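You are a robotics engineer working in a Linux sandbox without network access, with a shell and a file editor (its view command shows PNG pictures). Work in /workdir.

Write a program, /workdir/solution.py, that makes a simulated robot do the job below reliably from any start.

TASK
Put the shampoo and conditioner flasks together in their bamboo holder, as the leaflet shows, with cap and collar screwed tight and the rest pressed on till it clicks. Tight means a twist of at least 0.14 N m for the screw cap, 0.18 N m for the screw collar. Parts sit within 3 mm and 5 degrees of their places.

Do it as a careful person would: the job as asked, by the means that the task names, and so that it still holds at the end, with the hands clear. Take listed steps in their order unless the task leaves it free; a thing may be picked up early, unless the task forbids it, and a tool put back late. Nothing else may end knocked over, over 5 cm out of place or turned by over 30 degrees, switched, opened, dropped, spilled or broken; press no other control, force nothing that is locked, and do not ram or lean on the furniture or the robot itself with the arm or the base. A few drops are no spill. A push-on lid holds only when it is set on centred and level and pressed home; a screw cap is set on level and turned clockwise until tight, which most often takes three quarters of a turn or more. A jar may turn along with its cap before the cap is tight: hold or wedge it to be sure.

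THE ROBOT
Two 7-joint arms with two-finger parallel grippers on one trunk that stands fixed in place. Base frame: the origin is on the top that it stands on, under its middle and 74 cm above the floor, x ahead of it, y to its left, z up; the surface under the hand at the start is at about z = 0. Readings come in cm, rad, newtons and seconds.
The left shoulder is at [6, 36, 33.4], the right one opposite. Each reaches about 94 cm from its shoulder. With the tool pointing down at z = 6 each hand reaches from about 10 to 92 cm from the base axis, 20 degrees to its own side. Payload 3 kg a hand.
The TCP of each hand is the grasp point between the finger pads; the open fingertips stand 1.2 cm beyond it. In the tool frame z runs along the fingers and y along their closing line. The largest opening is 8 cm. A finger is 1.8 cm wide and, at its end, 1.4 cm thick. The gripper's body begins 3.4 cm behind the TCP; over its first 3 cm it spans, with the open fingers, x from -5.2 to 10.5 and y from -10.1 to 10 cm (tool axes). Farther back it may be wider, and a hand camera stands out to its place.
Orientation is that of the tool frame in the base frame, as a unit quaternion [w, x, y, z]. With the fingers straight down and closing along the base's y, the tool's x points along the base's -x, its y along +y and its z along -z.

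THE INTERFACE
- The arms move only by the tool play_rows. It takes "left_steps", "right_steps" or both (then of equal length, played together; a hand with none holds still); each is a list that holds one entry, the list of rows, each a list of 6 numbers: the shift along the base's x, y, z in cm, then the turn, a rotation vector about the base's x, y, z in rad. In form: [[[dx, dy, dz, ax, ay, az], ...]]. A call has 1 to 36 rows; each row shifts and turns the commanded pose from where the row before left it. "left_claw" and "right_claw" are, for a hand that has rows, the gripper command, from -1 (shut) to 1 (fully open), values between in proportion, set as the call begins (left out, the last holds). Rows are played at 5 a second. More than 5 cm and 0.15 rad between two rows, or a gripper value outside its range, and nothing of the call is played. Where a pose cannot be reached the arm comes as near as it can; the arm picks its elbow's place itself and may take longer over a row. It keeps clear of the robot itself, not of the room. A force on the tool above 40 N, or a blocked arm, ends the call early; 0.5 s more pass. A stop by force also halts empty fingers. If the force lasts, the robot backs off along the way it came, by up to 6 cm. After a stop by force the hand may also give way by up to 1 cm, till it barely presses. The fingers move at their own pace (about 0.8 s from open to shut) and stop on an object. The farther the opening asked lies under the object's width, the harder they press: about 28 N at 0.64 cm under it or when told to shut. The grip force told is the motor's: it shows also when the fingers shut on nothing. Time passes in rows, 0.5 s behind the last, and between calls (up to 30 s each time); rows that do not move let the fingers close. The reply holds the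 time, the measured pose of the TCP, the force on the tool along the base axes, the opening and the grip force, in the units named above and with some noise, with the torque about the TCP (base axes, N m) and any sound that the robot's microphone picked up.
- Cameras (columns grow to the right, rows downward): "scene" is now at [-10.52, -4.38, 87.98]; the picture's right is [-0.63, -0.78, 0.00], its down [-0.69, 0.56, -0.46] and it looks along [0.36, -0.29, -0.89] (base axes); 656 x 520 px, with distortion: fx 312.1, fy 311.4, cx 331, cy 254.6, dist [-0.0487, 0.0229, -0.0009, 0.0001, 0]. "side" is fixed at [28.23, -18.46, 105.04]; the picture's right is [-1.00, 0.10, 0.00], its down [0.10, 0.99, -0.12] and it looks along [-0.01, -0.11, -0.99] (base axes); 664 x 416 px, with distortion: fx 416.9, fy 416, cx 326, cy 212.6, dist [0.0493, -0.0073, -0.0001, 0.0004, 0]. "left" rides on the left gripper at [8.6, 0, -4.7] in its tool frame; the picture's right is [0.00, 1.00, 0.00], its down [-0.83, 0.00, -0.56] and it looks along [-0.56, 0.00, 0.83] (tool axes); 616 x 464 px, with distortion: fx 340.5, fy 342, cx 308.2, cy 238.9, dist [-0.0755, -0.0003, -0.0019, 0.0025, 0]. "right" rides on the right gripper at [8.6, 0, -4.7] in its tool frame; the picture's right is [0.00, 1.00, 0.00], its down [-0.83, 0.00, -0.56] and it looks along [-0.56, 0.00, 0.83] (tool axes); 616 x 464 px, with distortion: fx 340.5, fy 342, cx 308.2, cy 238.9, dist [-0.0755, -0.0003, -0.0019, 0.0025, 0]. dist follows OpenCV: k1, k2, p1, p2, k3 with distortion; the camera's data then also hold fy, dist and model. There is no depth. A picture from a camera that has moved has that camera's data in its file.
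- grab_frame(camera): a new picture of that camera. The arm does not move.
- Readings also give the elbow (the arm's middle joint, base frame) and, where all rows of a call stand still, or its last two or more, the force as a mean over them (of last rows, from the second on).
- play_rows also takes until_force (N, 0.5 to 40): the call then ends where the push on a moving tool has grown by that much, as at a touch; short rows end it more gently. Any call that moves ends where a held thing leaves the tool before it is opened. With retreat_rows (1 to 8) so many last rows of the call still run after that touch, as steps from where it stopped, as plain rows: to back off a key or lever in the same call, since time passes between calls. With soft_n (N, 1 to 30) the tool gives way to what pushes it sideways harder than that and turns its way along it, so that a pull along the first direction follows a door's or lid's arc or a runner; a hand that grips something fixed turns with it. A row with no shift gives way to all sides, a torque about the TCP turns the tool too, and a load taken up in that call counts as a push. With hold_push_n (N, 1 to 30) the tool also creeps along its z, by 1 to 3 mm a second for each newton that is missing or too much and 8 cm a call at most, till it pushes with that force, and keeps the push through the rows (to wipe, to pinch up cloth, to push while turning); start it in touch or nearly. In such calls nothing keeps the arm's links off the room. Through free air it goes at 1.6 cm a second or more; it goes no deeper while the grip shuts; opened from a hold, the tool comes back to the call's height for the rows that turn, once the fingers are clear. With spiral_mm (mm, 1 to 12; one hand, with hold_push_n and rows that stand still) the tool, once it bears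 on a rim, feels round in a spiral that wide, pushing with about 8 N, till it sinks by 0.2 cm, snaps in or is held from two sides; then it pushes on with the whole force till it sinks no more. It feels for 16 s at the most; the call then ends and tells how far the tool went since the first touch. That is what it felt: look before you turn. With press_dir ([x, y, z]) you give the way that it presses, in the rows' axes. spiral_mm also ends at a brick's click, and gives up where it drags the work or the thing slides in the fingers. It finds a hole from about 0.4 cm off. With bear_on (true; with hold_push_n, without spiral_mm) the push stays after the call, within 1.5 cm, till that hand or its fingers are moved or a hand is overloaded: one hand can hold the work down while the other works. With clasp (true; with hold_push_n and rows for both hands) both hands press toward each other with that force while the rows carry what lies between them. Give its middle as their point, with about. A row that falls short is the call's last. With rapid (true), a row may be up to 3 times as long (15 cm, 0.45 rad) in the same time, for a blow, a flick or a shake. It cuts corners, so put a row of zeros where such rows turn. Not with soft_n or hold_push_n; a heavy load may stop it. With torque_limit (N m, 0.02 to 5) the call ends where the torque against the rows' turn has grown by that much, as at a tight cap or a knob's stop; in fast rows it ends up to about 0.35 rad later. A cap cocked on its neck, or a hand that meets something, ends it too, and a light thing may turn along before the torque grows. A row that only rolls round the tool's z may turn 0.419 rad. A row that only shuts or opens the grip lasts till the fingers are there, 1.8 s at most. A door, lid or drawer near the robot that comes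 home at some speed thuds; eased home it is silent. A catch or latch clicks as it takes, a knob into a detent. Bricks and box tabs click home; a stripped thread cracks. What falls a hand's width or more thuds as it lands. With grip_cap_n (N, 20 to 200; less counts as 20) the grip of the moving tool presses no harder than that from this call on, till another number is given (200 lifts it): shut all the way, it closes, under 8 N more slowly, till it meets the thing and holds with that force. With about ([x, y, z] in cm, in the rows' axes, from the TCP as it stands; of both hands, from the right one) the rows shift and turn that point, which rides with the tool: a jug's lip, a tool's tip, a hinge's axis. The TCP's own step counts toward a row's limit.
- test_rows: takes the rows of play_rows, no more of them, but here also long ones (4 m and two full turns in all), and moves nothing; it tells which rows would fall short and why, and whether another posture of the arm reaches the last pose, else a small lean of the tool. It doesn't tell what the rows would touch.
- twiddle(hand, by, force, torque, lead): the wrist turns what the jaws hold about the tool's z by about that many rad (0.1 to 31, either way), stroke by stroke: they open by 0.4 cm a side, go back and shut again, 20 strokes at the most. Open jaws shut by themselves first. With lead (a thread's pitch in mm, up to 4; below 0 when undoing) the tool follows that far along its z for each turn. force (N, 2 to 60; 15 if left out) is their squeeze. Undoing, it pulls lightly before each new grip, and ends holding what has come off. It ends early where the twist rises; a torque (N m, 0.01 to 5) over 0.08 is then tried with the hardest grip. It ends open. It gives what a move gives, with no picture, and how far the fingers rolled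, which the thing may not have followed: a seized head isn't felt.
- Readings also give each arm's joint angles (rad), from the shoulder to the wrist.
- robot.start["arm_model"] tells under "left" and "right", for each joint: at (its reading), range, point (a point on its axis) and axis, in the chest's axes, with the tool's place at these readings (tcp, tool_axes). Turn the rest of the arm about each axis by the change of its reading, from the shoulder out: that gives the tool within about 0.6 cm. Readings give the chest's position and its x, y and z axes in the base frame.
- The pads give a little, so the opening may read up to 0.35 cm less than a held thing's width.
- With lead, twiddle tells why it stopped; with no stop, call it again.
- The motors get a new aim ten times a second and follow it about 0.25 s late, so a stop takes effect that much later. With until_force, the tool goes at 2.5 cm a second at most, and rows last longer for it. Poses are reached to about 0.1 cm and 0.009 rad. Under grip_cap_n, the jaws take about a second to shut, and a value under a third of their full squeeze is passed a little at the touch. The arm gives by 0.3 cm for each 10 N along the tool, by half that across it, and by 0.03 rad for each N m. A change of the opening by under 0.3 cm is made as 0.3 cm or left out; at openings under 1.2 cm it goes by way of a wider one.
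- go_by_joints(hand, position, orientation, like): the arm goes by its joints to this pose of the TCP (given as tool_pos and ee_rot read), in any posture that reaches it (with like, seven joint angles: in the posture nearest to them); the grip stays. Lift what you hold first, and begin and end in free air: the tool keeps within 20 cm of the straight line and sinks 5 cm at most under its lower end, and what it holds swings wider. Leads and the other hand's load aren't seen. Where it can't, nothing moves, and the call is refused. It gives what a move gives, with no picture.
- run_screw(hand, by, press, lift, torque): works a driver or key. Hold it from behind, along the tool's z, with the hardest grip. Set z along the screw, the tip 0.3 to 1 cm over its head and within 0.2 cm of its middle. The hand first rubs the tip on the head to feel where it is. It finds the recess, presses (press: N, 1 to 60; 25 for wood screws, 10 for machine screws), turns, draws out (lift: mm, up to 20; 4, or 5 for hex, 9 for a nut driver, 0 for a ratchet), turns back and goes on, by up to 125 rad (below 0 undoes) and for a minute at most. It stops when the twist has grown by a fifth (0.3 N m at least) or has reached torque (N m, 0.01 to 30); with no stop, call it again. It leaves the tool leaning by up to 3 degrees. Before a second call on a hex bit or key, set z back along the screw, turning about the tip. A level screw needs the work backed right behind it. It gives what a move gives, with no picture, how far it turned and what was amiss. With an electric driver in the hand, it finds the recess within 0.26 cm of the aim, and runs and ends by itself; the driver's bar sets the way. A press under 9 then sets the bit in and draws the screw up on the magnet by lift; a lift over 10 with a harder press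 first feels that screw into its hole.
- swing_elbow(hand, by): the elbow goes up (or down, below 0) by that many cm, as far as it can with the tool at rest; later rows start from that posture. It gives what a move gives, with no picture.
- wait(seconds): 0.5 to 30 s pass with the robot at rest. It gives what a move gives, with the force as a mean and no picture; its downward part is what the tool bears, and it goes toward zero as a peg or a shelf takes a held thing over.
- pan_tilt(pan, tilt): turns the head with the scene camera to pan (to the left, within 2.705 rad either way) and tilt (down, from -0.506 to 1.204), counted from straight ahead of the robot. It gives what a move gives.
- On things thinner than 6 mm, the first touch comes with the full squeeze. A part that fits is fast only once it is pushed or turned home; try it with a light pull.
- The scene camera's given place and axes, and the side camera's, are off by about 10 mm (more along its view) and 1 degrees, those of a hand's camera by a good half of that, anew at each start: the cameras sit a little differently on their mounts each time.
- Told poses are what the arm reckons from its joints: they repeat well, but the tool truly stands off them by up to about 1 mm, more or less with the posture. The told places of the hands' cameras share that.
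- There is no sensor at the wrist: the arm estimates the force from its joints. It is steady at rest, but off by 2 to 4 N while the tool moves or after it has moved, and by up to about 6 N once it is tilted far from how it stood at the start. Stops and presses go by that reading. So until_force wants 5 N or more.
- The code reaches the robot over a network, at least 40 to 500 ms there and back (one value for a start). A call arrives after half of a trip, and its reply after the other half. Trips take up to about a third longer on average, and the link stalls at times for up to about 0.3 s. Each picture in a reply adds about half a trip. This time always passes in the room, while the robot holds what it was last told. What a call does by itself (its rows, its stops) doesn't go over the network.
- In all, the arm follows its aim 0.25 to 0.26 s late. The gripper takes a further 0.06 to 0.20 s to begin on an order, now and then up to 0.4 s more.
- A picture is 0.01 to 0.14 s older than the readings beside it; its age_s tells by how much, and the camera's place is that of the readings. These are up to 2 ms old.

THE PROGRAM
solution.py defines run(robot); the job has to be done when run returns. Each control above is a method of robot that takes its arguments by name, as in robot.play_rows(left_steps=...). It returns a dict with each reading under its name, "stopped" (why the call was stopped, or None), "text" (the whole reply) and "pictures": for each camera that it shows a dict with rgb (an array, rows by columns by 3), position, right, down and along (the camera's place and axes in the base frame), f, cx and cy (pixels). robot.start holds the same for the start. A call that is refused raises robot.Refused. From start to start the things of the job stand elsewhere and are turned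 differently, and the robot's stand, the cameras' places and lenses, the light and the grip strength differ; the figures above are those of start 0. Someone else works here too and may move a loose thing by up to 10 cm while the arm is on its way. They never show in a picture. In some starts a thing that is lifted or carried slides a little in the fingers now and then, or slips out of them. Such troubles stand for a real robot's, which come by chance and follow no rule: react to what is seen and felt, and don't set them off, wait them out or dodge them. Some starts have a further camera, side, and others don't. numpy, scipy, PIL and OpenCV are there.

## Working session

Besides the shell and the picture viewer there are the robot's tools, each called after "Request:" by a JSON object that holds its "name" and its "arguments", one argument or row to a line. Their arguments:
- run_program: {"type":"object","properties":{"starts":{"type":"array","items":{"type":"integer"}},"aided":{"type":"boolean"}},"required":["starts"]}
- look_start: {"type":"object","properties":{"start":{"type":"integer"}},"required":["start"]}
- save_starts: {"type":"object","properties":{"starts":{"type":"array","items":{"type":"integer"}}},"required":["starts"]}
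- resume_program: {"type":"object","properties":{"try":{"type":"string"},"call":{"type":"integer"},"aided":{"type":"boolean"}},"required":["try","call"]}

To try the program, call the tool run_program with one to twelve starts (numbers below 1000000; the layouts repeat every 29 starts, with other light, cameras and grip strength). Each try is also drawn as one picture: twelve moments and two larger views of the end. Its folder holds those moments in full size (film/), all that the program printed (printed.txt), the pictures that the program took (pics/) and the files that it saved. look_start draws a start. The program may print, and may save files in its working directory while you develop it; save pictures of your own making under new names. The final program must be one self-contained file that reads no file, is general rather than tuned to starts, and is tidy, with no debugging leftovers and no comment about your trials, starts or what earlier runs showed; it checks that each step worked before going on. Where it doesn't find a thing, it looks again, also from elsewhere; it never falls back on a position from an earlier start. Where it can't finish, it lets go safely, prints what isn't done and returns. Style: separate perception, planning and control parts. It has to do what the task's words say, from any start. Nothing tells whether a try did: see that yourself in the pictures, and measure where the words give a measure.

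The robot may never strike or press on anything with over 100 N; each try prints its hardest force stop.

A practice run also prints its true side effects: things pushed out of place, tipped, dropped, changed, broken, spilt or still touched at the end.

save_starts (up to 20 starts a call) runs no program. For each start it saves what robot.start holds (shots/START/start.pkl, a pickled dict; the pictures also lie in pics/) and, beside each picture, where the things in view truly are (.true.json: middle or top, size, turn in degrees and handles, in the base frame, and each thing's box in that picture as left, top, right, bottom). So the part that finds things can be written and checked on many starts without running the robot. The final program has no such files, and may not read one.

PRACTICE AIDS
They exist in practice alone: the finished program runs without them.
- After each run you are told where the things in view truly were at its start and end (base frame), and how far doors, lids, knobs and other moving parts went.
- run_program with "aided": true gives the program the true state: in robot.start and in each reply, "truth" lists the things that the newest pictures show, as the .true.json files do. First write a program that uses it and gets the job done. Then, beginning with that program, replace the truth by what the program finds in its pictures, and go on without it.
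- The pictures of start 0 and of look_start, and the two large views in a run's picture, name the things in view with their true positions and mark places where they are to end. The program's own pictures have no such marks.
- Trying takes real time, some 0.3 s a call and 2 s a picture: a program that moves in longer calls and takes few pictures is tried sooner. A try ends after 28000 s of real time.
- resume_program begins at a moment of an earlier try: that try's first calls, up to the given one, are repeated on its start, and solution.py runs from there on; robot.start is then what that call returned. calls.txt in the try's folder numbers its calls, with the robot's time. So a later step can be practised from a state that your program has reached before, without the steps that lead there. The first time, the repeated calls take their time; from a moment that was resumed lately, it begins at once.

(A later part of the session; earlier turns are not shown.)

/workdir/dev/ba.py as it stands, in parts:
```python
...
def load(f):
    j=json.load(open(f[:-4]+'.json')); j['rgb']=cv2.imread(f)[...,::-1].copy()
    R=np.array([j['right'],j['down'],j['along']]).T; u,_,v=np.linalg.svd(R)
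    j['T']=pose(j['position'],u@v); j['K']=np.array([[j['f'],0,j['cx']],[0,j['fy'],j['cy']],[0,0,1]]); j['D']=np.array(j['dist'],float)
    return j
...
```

```bash
cd /workdir; ls runs; ls runs/015_start1 runs/015_start1/pics | head -40; ls runs/015_start1/pics | wc -l; cat dev/mont.py dev/lib.py dev/draw.py dev/fake.py; ls shots/0 shots/0/pics; du -sh runs shots
```

```text
003_start28
004_start0
005_start0
006_start17
007_start17
008_start17
009_start17
010_start17
011_start8
012_start8
013_start0
014_start11
014_start15
014_start28
014_start4
015_start1
015_start11
015_start15
015_start22
015_start35
015_start67
runs/015_start1:
calls.json
calls.txt
film
film.png
pics
printed.txt
solution.py
views.json

runs/015_start1/pics:
000_left.json
000_left.png
000_right.json
000_right.png
000_scene.json
000_scene.png
000_side.json
000_side.png
002_scene.json
002_scene.png
007_scene.json
007_scene.png
009_left.json
009_left.png
012_left.json
012_left.png
015_left.json
015_left.png
017_left.json
017_left.png
021_left.json
021_left.png
025_left.json
025_left.png
036_left.json
036_left.png
045_left.json
045_left.png
052_right.json
140
import sys,cv2,numpy as np
def mont(files,out,cols=3,scale=1.0):
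    ims=[cv2.imread(f) if isinstance(f,str) else f for f in files]
    h,w=max(i.shape[0] for i in ims),max(i.shape[1] for i in ims)
    o=[]
    for f,i in zip(files,ims):
        c=np.zeros((h,w,3),np.uint8); c[:i.shape[0],:i.shape[1]]=i
        if isinstance(f,str): cv2.putText(c,f.split('/')[-3][:11]+' '+f.split('/')[-1][:-4],(4,16),0,.55,(0,255,255),1)
        o.append(c)
    while len(o)%cols: o.append(np.zeros_like(o[0]))
    m=np.vstack([np.hstack(o[k:k+cols]) for k in range(0,len(o),cols)])
    cv2.imwrite(out,cv2.resize(m,None,fx=scale,fy=scale,interpolation=cv2.INTER_AREA))
if __name__=='__main__': mont(sys.argv[4:],sys.argv[1],int(sys.argv[2]),float(sys.argv[3]))
import sys,glob,json,pickle,time,os
for m in os.environ.get('MODS','geom parts arm coll plan').split(): exec(compile(open(f'/workdir/dev/k_{m}.py').read(),f'k_{m}.py','exec'))
def true_pose(t):
    n=t['name']; R=yawed(math.radians(t['yaw']))
    if n in(HOLDER,LEAFLET): return pose(t['centre'][:2]+[0],R)
    h=SHAPES[n].height
    if t['tilt']>45: R=R@turn([math.radians(t['tilt'])*(-1 if n==SHAMPOO else 1),0,0])
    return pose(t['centre'],R)@pose([0,0,-h/2])
def layout(i):
    th={}
    for k in (i,i+29):
        for f in glob.glob(f'/workdir/shots/{k}/pics/*.true.json'):
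            for t in json.load(open(f))['things']: th[t['name']]=t
    return {n:true_pose(t) for n,t in th.items()}
exec(open('/workdir/dev/lib.py').read())
sys.path.insert(0,'/workdir/dev'); from mont import mont
def draw(P,name,R=24,s=9,title=''):
    c=middle_of(name,P.world.poses[name]); X,Y=np.meshgrid(c[0]+np.arange(R,-R,-1/s),c[1]+np.arange(R,-R,-1/s),indexing='ij')
    im=np.full(X.shape+(3,),255,np.uint8); sp=P.space('left',[name])
    for z in (0.5,2,4,6,9.5,14,20):
        pts=np.stack([X,Y,0*X+z],-1)
        im[np.min([so.distance(pts) for so in sp.solids],0)<0]=220-z*9
    pts=np.stack([X,Y,0*X+c[2]],-1); im[np.min([so.distance(pts) for so in solids_of(name,P.world.poses[name])],0)<0]=(0,0,255)
    t=apply(P.world.poses[name],[0,0,SHAPES[name].height]); cv2.circle(im,(int((c[1]+R-t[1])*s),int((c[0]+R-t[0])*s)),4,(255,0,0),-1)
    cv2.putText(im,title,(4,20),0,.6,(0,120,0),2); cv2.rectangle(im,(0,0),im.shape[:2],0); return im
if __name__=='__main__':
  ims=[]
  for arg in sys.argv[1:]:
    i,k=map(int,arg.split(':')); w=World()
    for n,T in layout(i).items(): w.put(n,T)
    P=Planner(w); st=STEPS[k]; early=''
    for s_ in STEPS[:k]: w.put(s_.name,w.seat(s_)); w.bases[s_.name]=s_.base
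    ims.append(draw(P,st.name,title=f'{arg} {st.name} early={early}'))
  mont(ims,'/tmp/m1.png',4,1)
"""Kinematic stand-in for the robot: catches planning errors before a real try."""
import sys,json,pickle,glob,os
os.system('true')
D='/workdir/dev/'
exec(''.join(open(D+f+'.py').read() for f in 'k_geom k_parts k_arm k_coll k_plan x_eyes k_arms k_job x_log'.split()))
src=open(D+'lib.py').read(); exec(src[src.index('def true_pose'):])
class Fake:
    offline=True
    class Refused(Exception): pass
    def __init__(s,n):
        s.start=pickle.load(open(f'/workdir/shots/{n}/start.pkl','rb')); s.s=dict(s.start); s.s['text']=''; s.P=layout(n); s.held=None; s.on={}
        if os.environ.get('TUMBLE'):
            rg=np.random.default_rng(n+int(os.environ['TUMBLE']))
            for k in rg.permutation(10)[:3]:
                m=STEPS[k].name; sh=SHAPES[m]; r=sh.rests[1+rg.integers(len(sh.rests)-1)] if k>1 else sh.rests[1]
                for _ in range(50):
                    T=pose(middle_of(m,s.P[m])*[1,1,0],yawed(rg.uniform(0,7)))@r.pose; pts=apply(T,sh.hull)
                    if min(so.distance(pts).min() for so in [x for o,X in s.P.items() if o!=m for x in solids_of(o,X)]+CAMERA_MAST+ARM_FEET)>.3: s.P[m]=T; print('TUMBLED',m,round(math.degrees(r.tilt))); break
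        s.q={h:np.array(s.s[h+'_joint angles']) for h in HANDS}; s.scene=s.start['pictures']['scene']
        for h in HANDS: s.set(h,s.q[h])
    def set(s,h,q):
        s.q[h]=np.array(q); T=tool_at(h,q); s.s[h+'_joint angles']=list(q); s.s[h+'_tool_pos']=T[:3,3].round(2).tolist(); s.s[h+'_ee_rot']=np.roll(Rotation.from_matrix(T[:3,:3]).as_quat(),1).tolist()
        if s.held and s.held[0]==h: s.P[s.held[1]]=T@s.held[2]
    def out(s,dt,**k): s.s['t']=round(s.s['t']+dt,1); return dict(s.s,**k)
    def go_by_joints(s,hand,like,**k): d=abs(s.q[hand]-like).max(); s.set(hand,like); return s.out(1.2+d*1.2)
    def play_rows(s,**k):
        text=''; stopped=None
        for h in HANDS:
            if h+'_steps' not in k: continue
            rows=k[h+'_steps'][0]; assert len(rows)<=36; T=tool_at(h,s.q[h])
            for r in rows:
                assert np.linalg.norm(r[:3])<=5 and np.linalg.norm(r[3:])<=.15,r
                T=stepped(T,np.array(r))
            if 'until_force' in k and k['until_force']<=7: T=shifted(T,(.3 if k['until_force']==6 else .5)*UP); stopped='force'
            if 'hold_push_n' in k and k['hold_push_n']>20: text='heard: snap'
            w=[s.q[h]]; X=tool_at(h,s.q[h])
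            for r in rows[:-1]:
                X=stepped(X,np.array(r)); w=w if w is None else follow(h,w[-1],X)
            w=w if w is None else follow(h,w[-1],T)
            if w is None: print('FAKE: short',T[:3,3].round(1),s.q[h].round(2)); stopped='short'; continue
            s.set(h,w[-1])
            if h+'_claw' in k:
                o=(k[h+'_claw']+1)*4; assert 0<=o<=8
                if o==0:
                    d,n=min((min(float(so.distance(T[:3,3]+.4*T[:3,2])) for so in solids_of(n,X)),n) for n,X in s.P.items())
                    if d<.5: s.held=(h,n,inverse(T)@s.P[n]); o=2.2 if n==HOLDER else min(SHAPES[n].width,SHAPES[n].height)
                else:
                    if s.held and s.held[1]!=HOLDER:
                        m=s.held[1]; X=s.P[m]; sh=SHAPES[m]
                        if apply(X,sh.hull)[:,2].min()<1:
                            r=sh.rest_for(X); R=X[:3,:3]; side=unit(R[2,:2]) if sh.round else np.array([0,math.copysign(1,R[2,1])])
                            up=R@np.r_[math.sin(r.tilt)*side,math.cos(r.tilt)]; f=math.acos(min(1,up[2]))
                            s.P[m]=pose(middle_of(m,X)*[1,1,0])@sh.grounded(turn(f*unit(np.cross(up,UP)))@R)
                            if f>.05 or r.tilt>0: print(f'FELL {math.degrees(f):.0f}->{math.degrees(r.tilt):.0f}')
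                    s.held=None
                s.s[h+'_opening']=o
        return s.out(.8+.2*len(rows),text=text,stopped=stopped)
    def twiddle(s,**k): return s.out(25,stopped='the twist at the wrist rose to the torque asked for')
    def grab_frame(s,camera):
        p=s.scene
        if camera!='scene':
            C=tool_at(camera,s.q[camera])@pose(CAMERA_PLACE,np.c_[[0,1,0],unit([-.83,0,-.56]),CAMERA_SIGHT]); p=dict(position=C[:3,3],right=C[:3,0],down=C[:3,1],along=C[:3,2])
        C=pose(p['position'],np.c_[p['right'],p['down'],p['along']]); tr=[]; s.s['t']+=.5
        for n,T in s.P.items():
            m=middle_of(n,T); x=apply(inverse(C),m)
            if x[2]>0 and abs(x[0]/x[2])<1 and abs(x[1]/x[2])<.8: tr.append(dict(name=n,T=T,centre=m,tilt=round(math.degrees(tilt_of(T))),yaw=0,foot_top_z=0))
        return dict(pictures={camera:p},truth=tr,text='')
if __name__=='__main__':
    for a in sys.argv[1:]: print('=====',a); LAST['n']=0; run(Fake(int(a)))
shots/0:
pics
start.pkl

shots/0/pics:
000_left.json
000_left.png
000_left.true.json
000_right.json
000_right.png
000_right.true.json
000_scene.json
000_scene.png
000_scene.true.json
000_side.json
000_side.png
000_side.true.json
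404M	runs
160M	shots
```

```bash
cd /workdir; python3 - <<'E'
import json
v=json.load(open('runs/015_start1/views.json'))
print(len(v))
for i,r in enumerate(v[:70]): print(i,r['camera'],r['call'],r['held'],r['opening'],r['asked'],len(r['truth']))
print(v[3]['picture']); print(v[3]['truth']['flask holder'])
E
```

```text
66
0 scene 2 None None [['discover', ['leaflet']]] 12
1 scene 6 None None [['discover', ['flask holder']]] 11
2 left 8 None 8.0 [['review', None]] 12
3 left 10 None 8.0 [['review', None]] 12
4 left 12 None 8.0 [['review', None]] 12
5 left 14 None 8.0 [['review', None], ['calibrate', [8, 10, 12, 14]]] 12
6 left 17 None 5.7 [['review', 'shampoo flask']] 12
7 left 20 None 5.7 [['review', 'shampoo flask']] 12
8 left 29 shampoo flask 4.19 [['review', 'flask holder'], ['held', 'shampoo flask']] 12
9 left 36 None 5.7 [['rise', 'shampoo flask']] 12
10 right 41 None 8.0 [['review', None]] 12
11 right 43 None 8.0 [['review', None]] 12
12 right 45 None 8.0 [['review', None]] 12
13 right 47 None 8.0 [['review', None], ['calibrate', [41, 43, 45, 47]]] 12
14 right 50 None 5.7 [['review', 'conditioner flask']] 12
15 right 53 None 5.7 [['review', 'conditioner flask']] 12
16 right 62 conditioner flask 4.18 [['review', 'flask holder'], ['held', 'conditioner flask']] 12
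17 right 69 None 5.68 [['rise', 'conditioner flask']] 12
18 left 75 None 3.81 [['review', 'neck plug']] 11
19 left 78 None 3.81 [['review', 'neck plug']] 11
20 left 90 neck plug 2.21 [['review', 'shampoo flask'], ['held', 'neck plug']] 12
21 left 96 None 3.81 [['rise', 'neck plug']] 12
22 left 101 None 4.51 [['review', 'inner vial']] 11
23 left 104 None 4.51 [['review', 'inner vial']] 11
24 left 116 inner vial 2.9 [['held', 'inner vial'], ['review', None]] 12
25 left 121 None 4.59 [['review', 'inner vial']] 12
26 left 124 None 4.59 [['review', 'inner vial']] 12
27 left 127 None 4.59 [['review', 'inner vial']] 12
28 left 135 inner vial 2.37 [['review', 'conditioner flask'], ['held', 'inner vial']] 12
29 left 141 None 4.56 [['rise', 'inner vial']] 12
30 left 144 None 0.0 [['review', 'conditioner flask']] 12
31 left 151 None 7.95 [['rise', 'inner vial']] 12
32 left 155 None 4.46 [['review', 'screw cap']] 11
33 left 158 None 4.46 [['review', 'screw cap']] 11
34 left 167 screw cap 2.94 [['held', 'screw cap'], ['review', None]] 12
35 left 172 None 4.45 [['review', 'screw cap']] 12
36 left 175 None 4.45 [['review', 'screw cap']] 12
37 left 178 None 4.45 [['review', 'screw cap']] 12
38 left 189 screw cap 2.9 [['review', 'shampoo flask'], ['held', 'screw cap']] 12
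39 left 197 None 4.56 [['rise', 'screw cap']] 12
40 left 201 None 4.06 [['review', 'nozzle insert']] 12
41 left 204 None 4.06 [['review', 'nozzle insert']] 12
42 left 215 nozzle insert 1.15 [['review', 'conditioner flask'], ['held', 'nozzle insert']] 12
43 left 218 nozzle insert 1.15 [['review', 'conditioner flask'], ['held', 'nozzle insert']] 12
44 left 225 None 4.05 [['rise', 'nozzle insert']] 12
45 left 228 None 5.15 [['review', 'screw collar']] 12
46 left 231 None 5.15 [['review', 'screw collar']] 12
47 left 239 screw collar 3.6 [['review', 'conditioner flask'], ['held', 'screw collar']] 12
48 left 249 None 5.49 [['rise', 'screw collar']] 12
49 right 255 None 7.98 [['review', 'oval compartment']] 11
50 right 258 None 7.98 [['review', 'oval compartment']] 11
51 right 264 oval compartment 6.75 [['held', 'oval compartment'], ['review', None]] 12
52 right 269 None 7.95 [['review', 'oval compartment']] 12
53 right 272 None 7.95 [['review', 'oval compartment']] 12
54 right 275 None 7.95 [['review', 'oval compartment']] 12
55 right 289 oval compartment 6.74 [['review', 'shampoo flask'], ['held', 'oval compartment']] 12
56 right 297 oval compartment 6.74 [['review', 'shampoo flask'], ['held', 'oval compartment']] 12
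57 right 306 None 8.0 [['rise', 'oval compartment']] 12
58 right 310 None 8.0 [['review', 'tall flask top']] 12
59 right 313 None 8.0 [['review', 'tall flask top']] 12
60 right 327 tall flask top 6.74 [['review', 'conditioner flask'], ['held', 'tall flask top']] 12
61 right 335 None 8.0 [['rise', 'tall flask top']] 12
62 left 341 None 5.79 [['review', 'short flask top']] 12
63 left 344 None 5.79 [['review', 'short flask top']] 12
64 left 358 short flask top 4.18 [['review', 'shampoo flask'], ['held', 'short flask top']] 12
65 left 365 None 5.68 [['rise', 'short flask top']] 12
{'position': [33.05, -33.46, 27.91], 'right': [-0.8687, -0.4953, -0.0005], 'down': [-0.4732, 0.8298, 0.2959], 'along': [-0.1461, 0.2573, -0.9553], 'f': 340.5, 'cx': 308.2, 'cy': 238.9, 'fy': 342.0, 'dist': [-0.0755, -0.0003, -0.0019, 0.0025, 0.0], 'model': 'radial', 'age_s': 0.025, 'rgb': 71228935}
{'name': 'flask holder', 'centre': [29.1, -26.7, 2.1], 'size': [21.0, 9.0, 4.2], 'yaw': 73.0, 'tilt': 0, 'foot_top_z': [0.0, 4.2]}
```

```bash
cd /workdir; P=runs/015_start1/pics; python3 dev/mont.py /tmp/m1.png 3 1 $(ls $P/*.png | sed -n '5,10p'); python3 dev/mont.py /tmp/m2.png 3 1 $(ls $P/*.png | sed -n '11,14p;23,27p')
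```

```text
(no output)
```

View /tmp/m1.png

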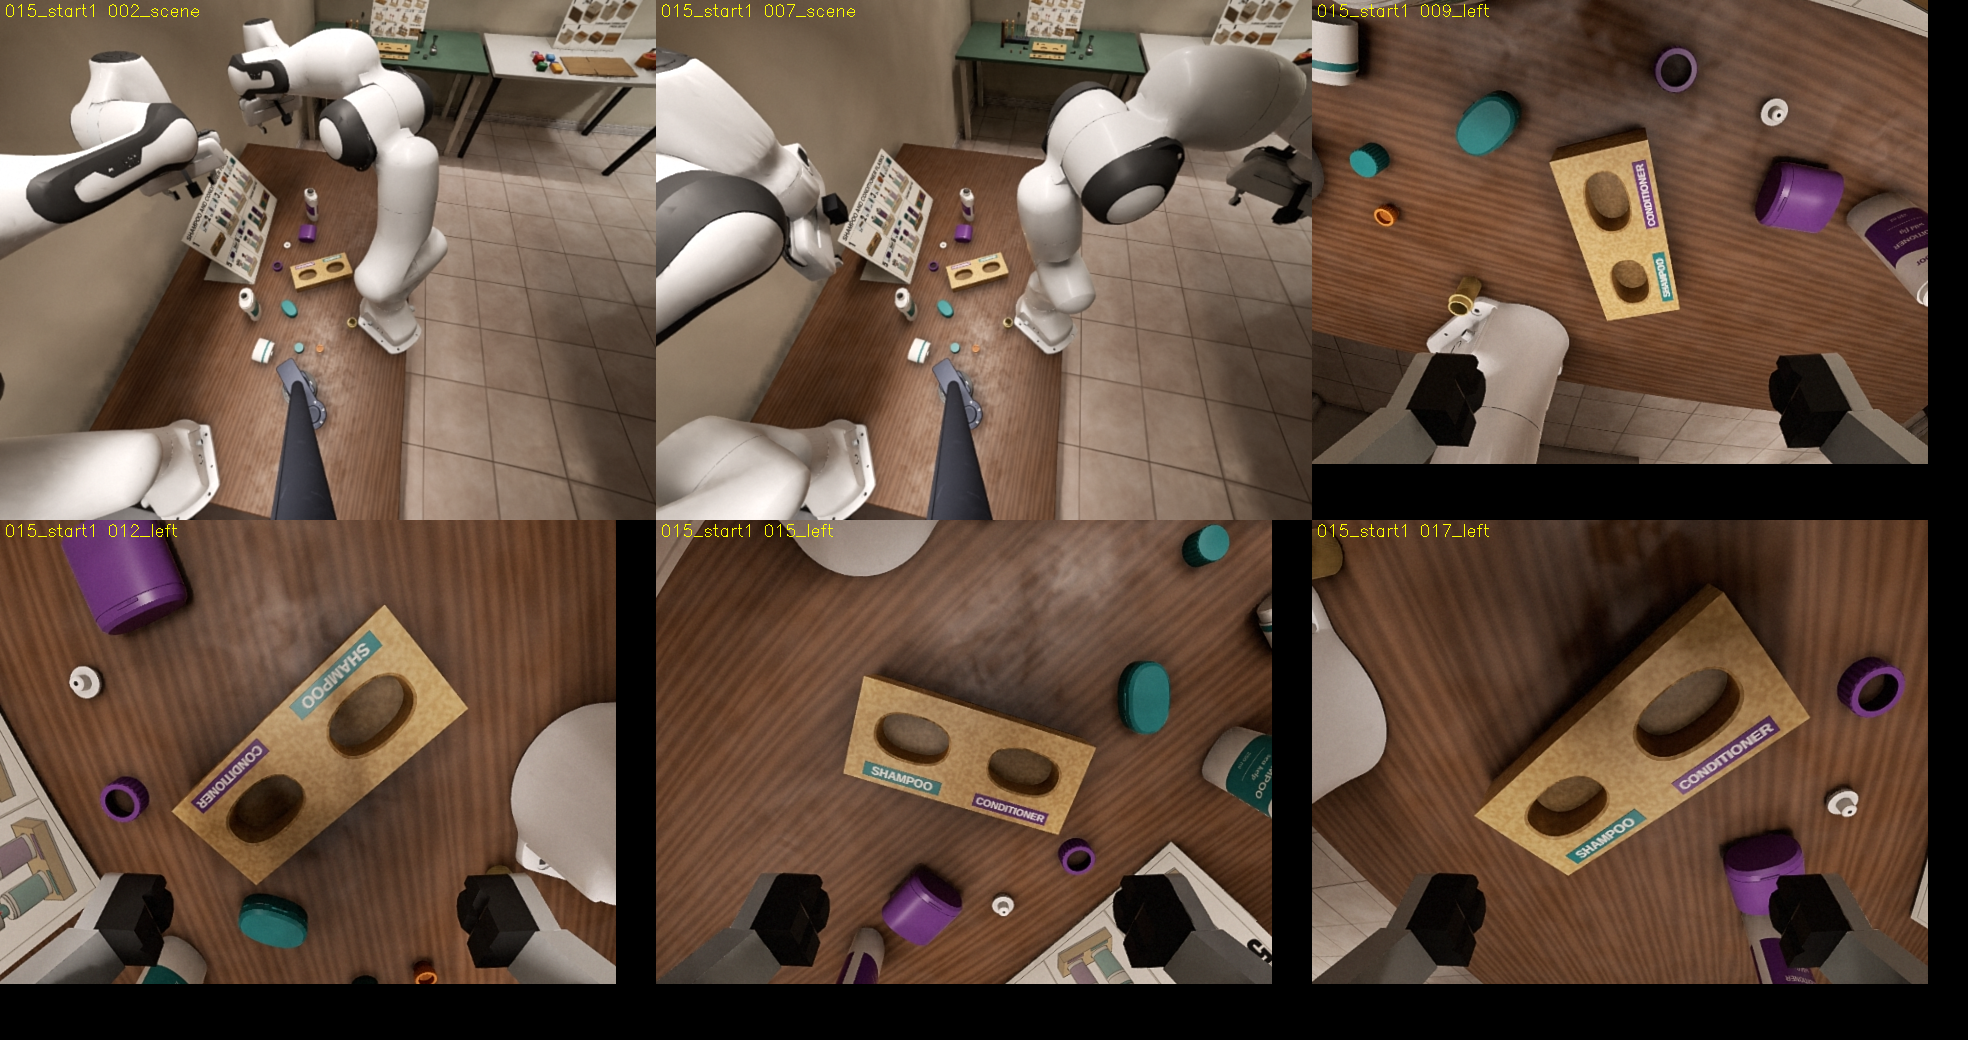

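View /tmp/m2.png

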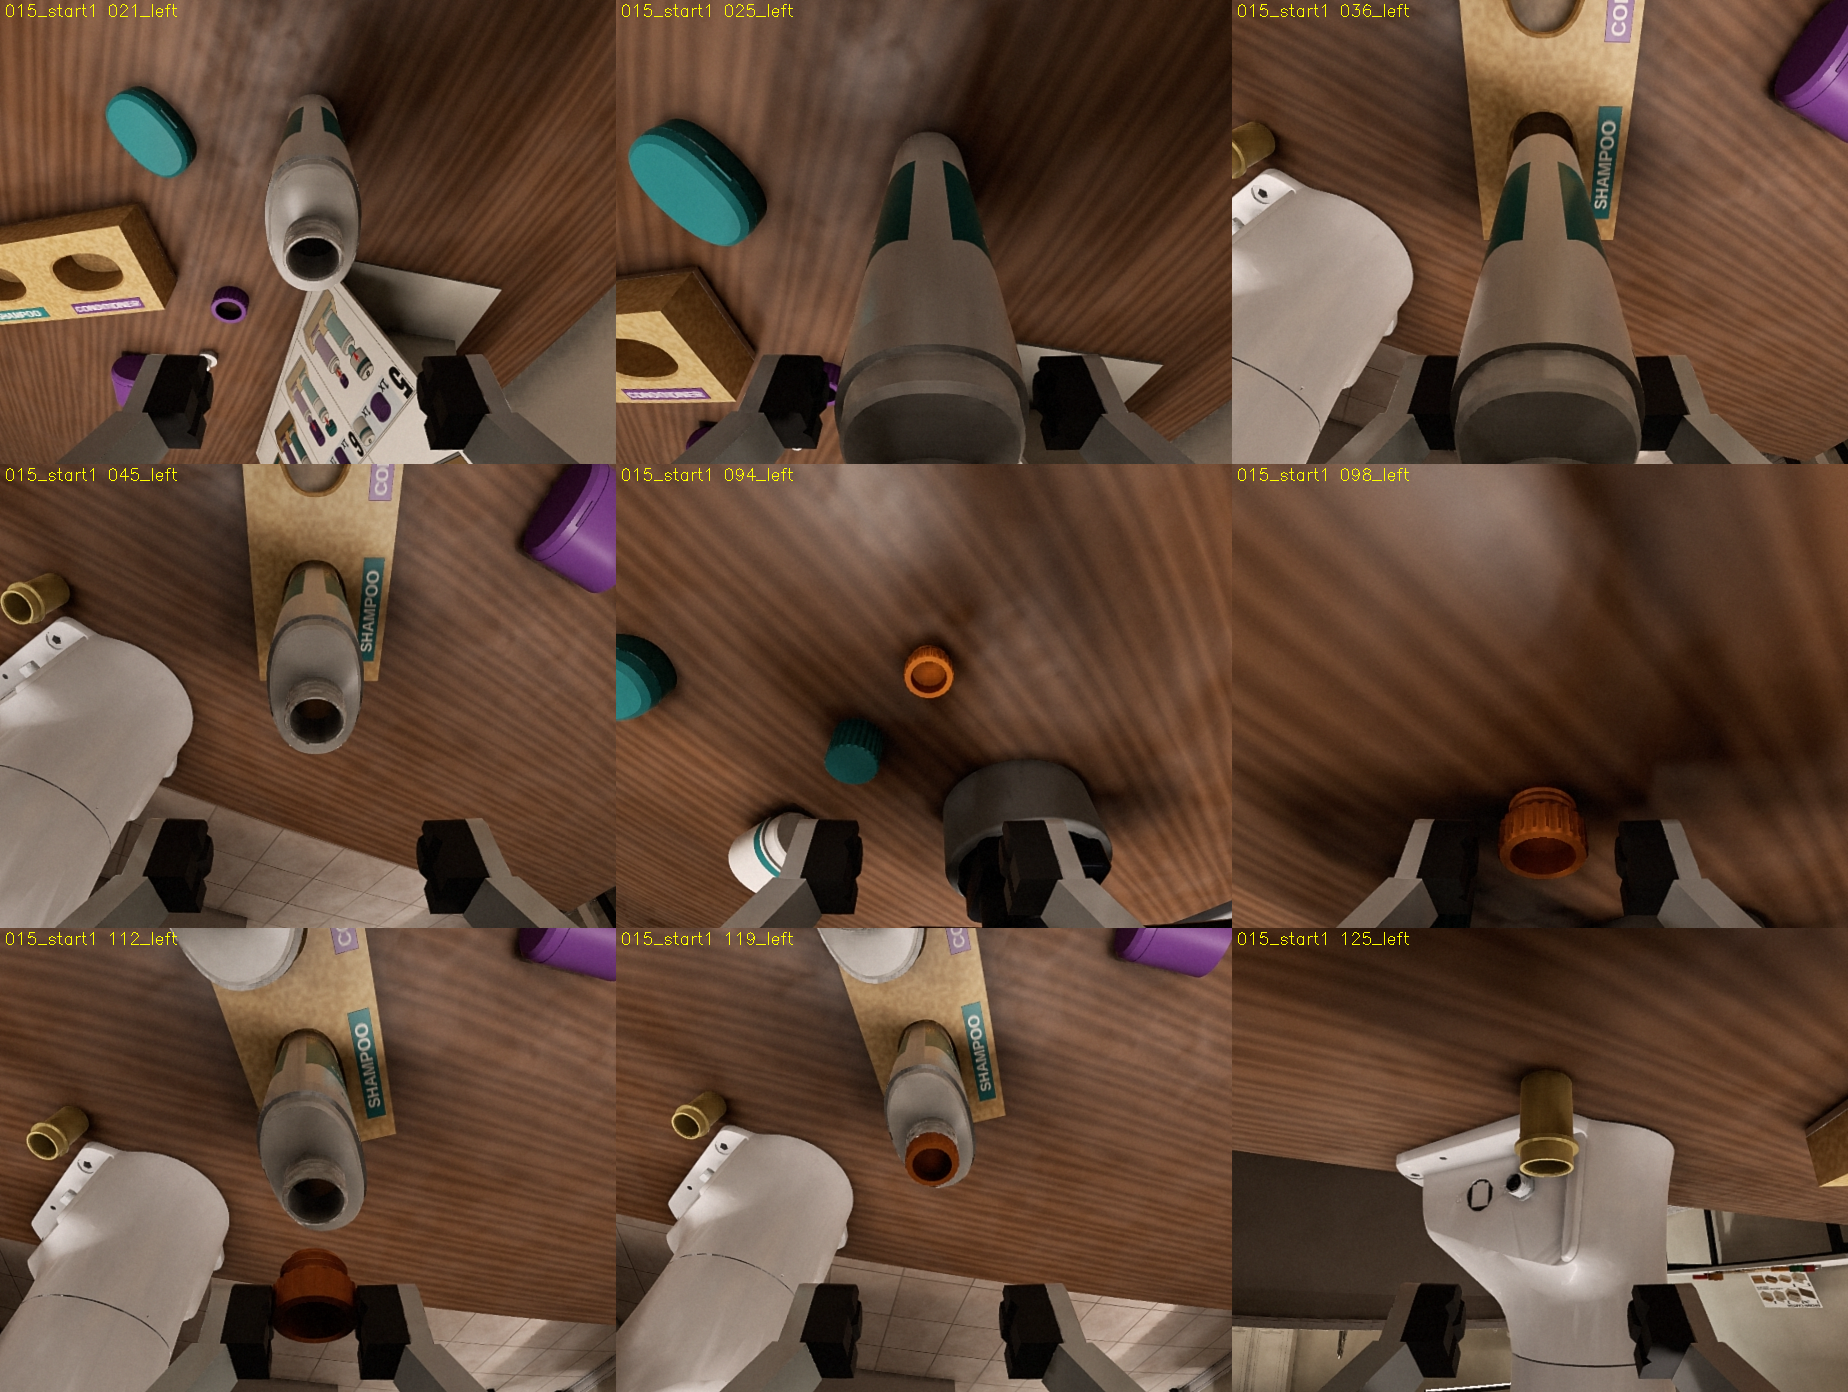

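```bash
cd /workdir; P=runs/015_start1/pics; python3 dev/mont.py /tmp/m1.png 4 .8 $(ls $P/*.png | sed -n '29p;33,36p;39p;43,44p;45,49p;51,53p'); python3 dev/mont.py /tmp/m2.png 4 .8 $(ls $P/*.png | sed -n '54,56p;58,70p')
```

```text
(no output)
```

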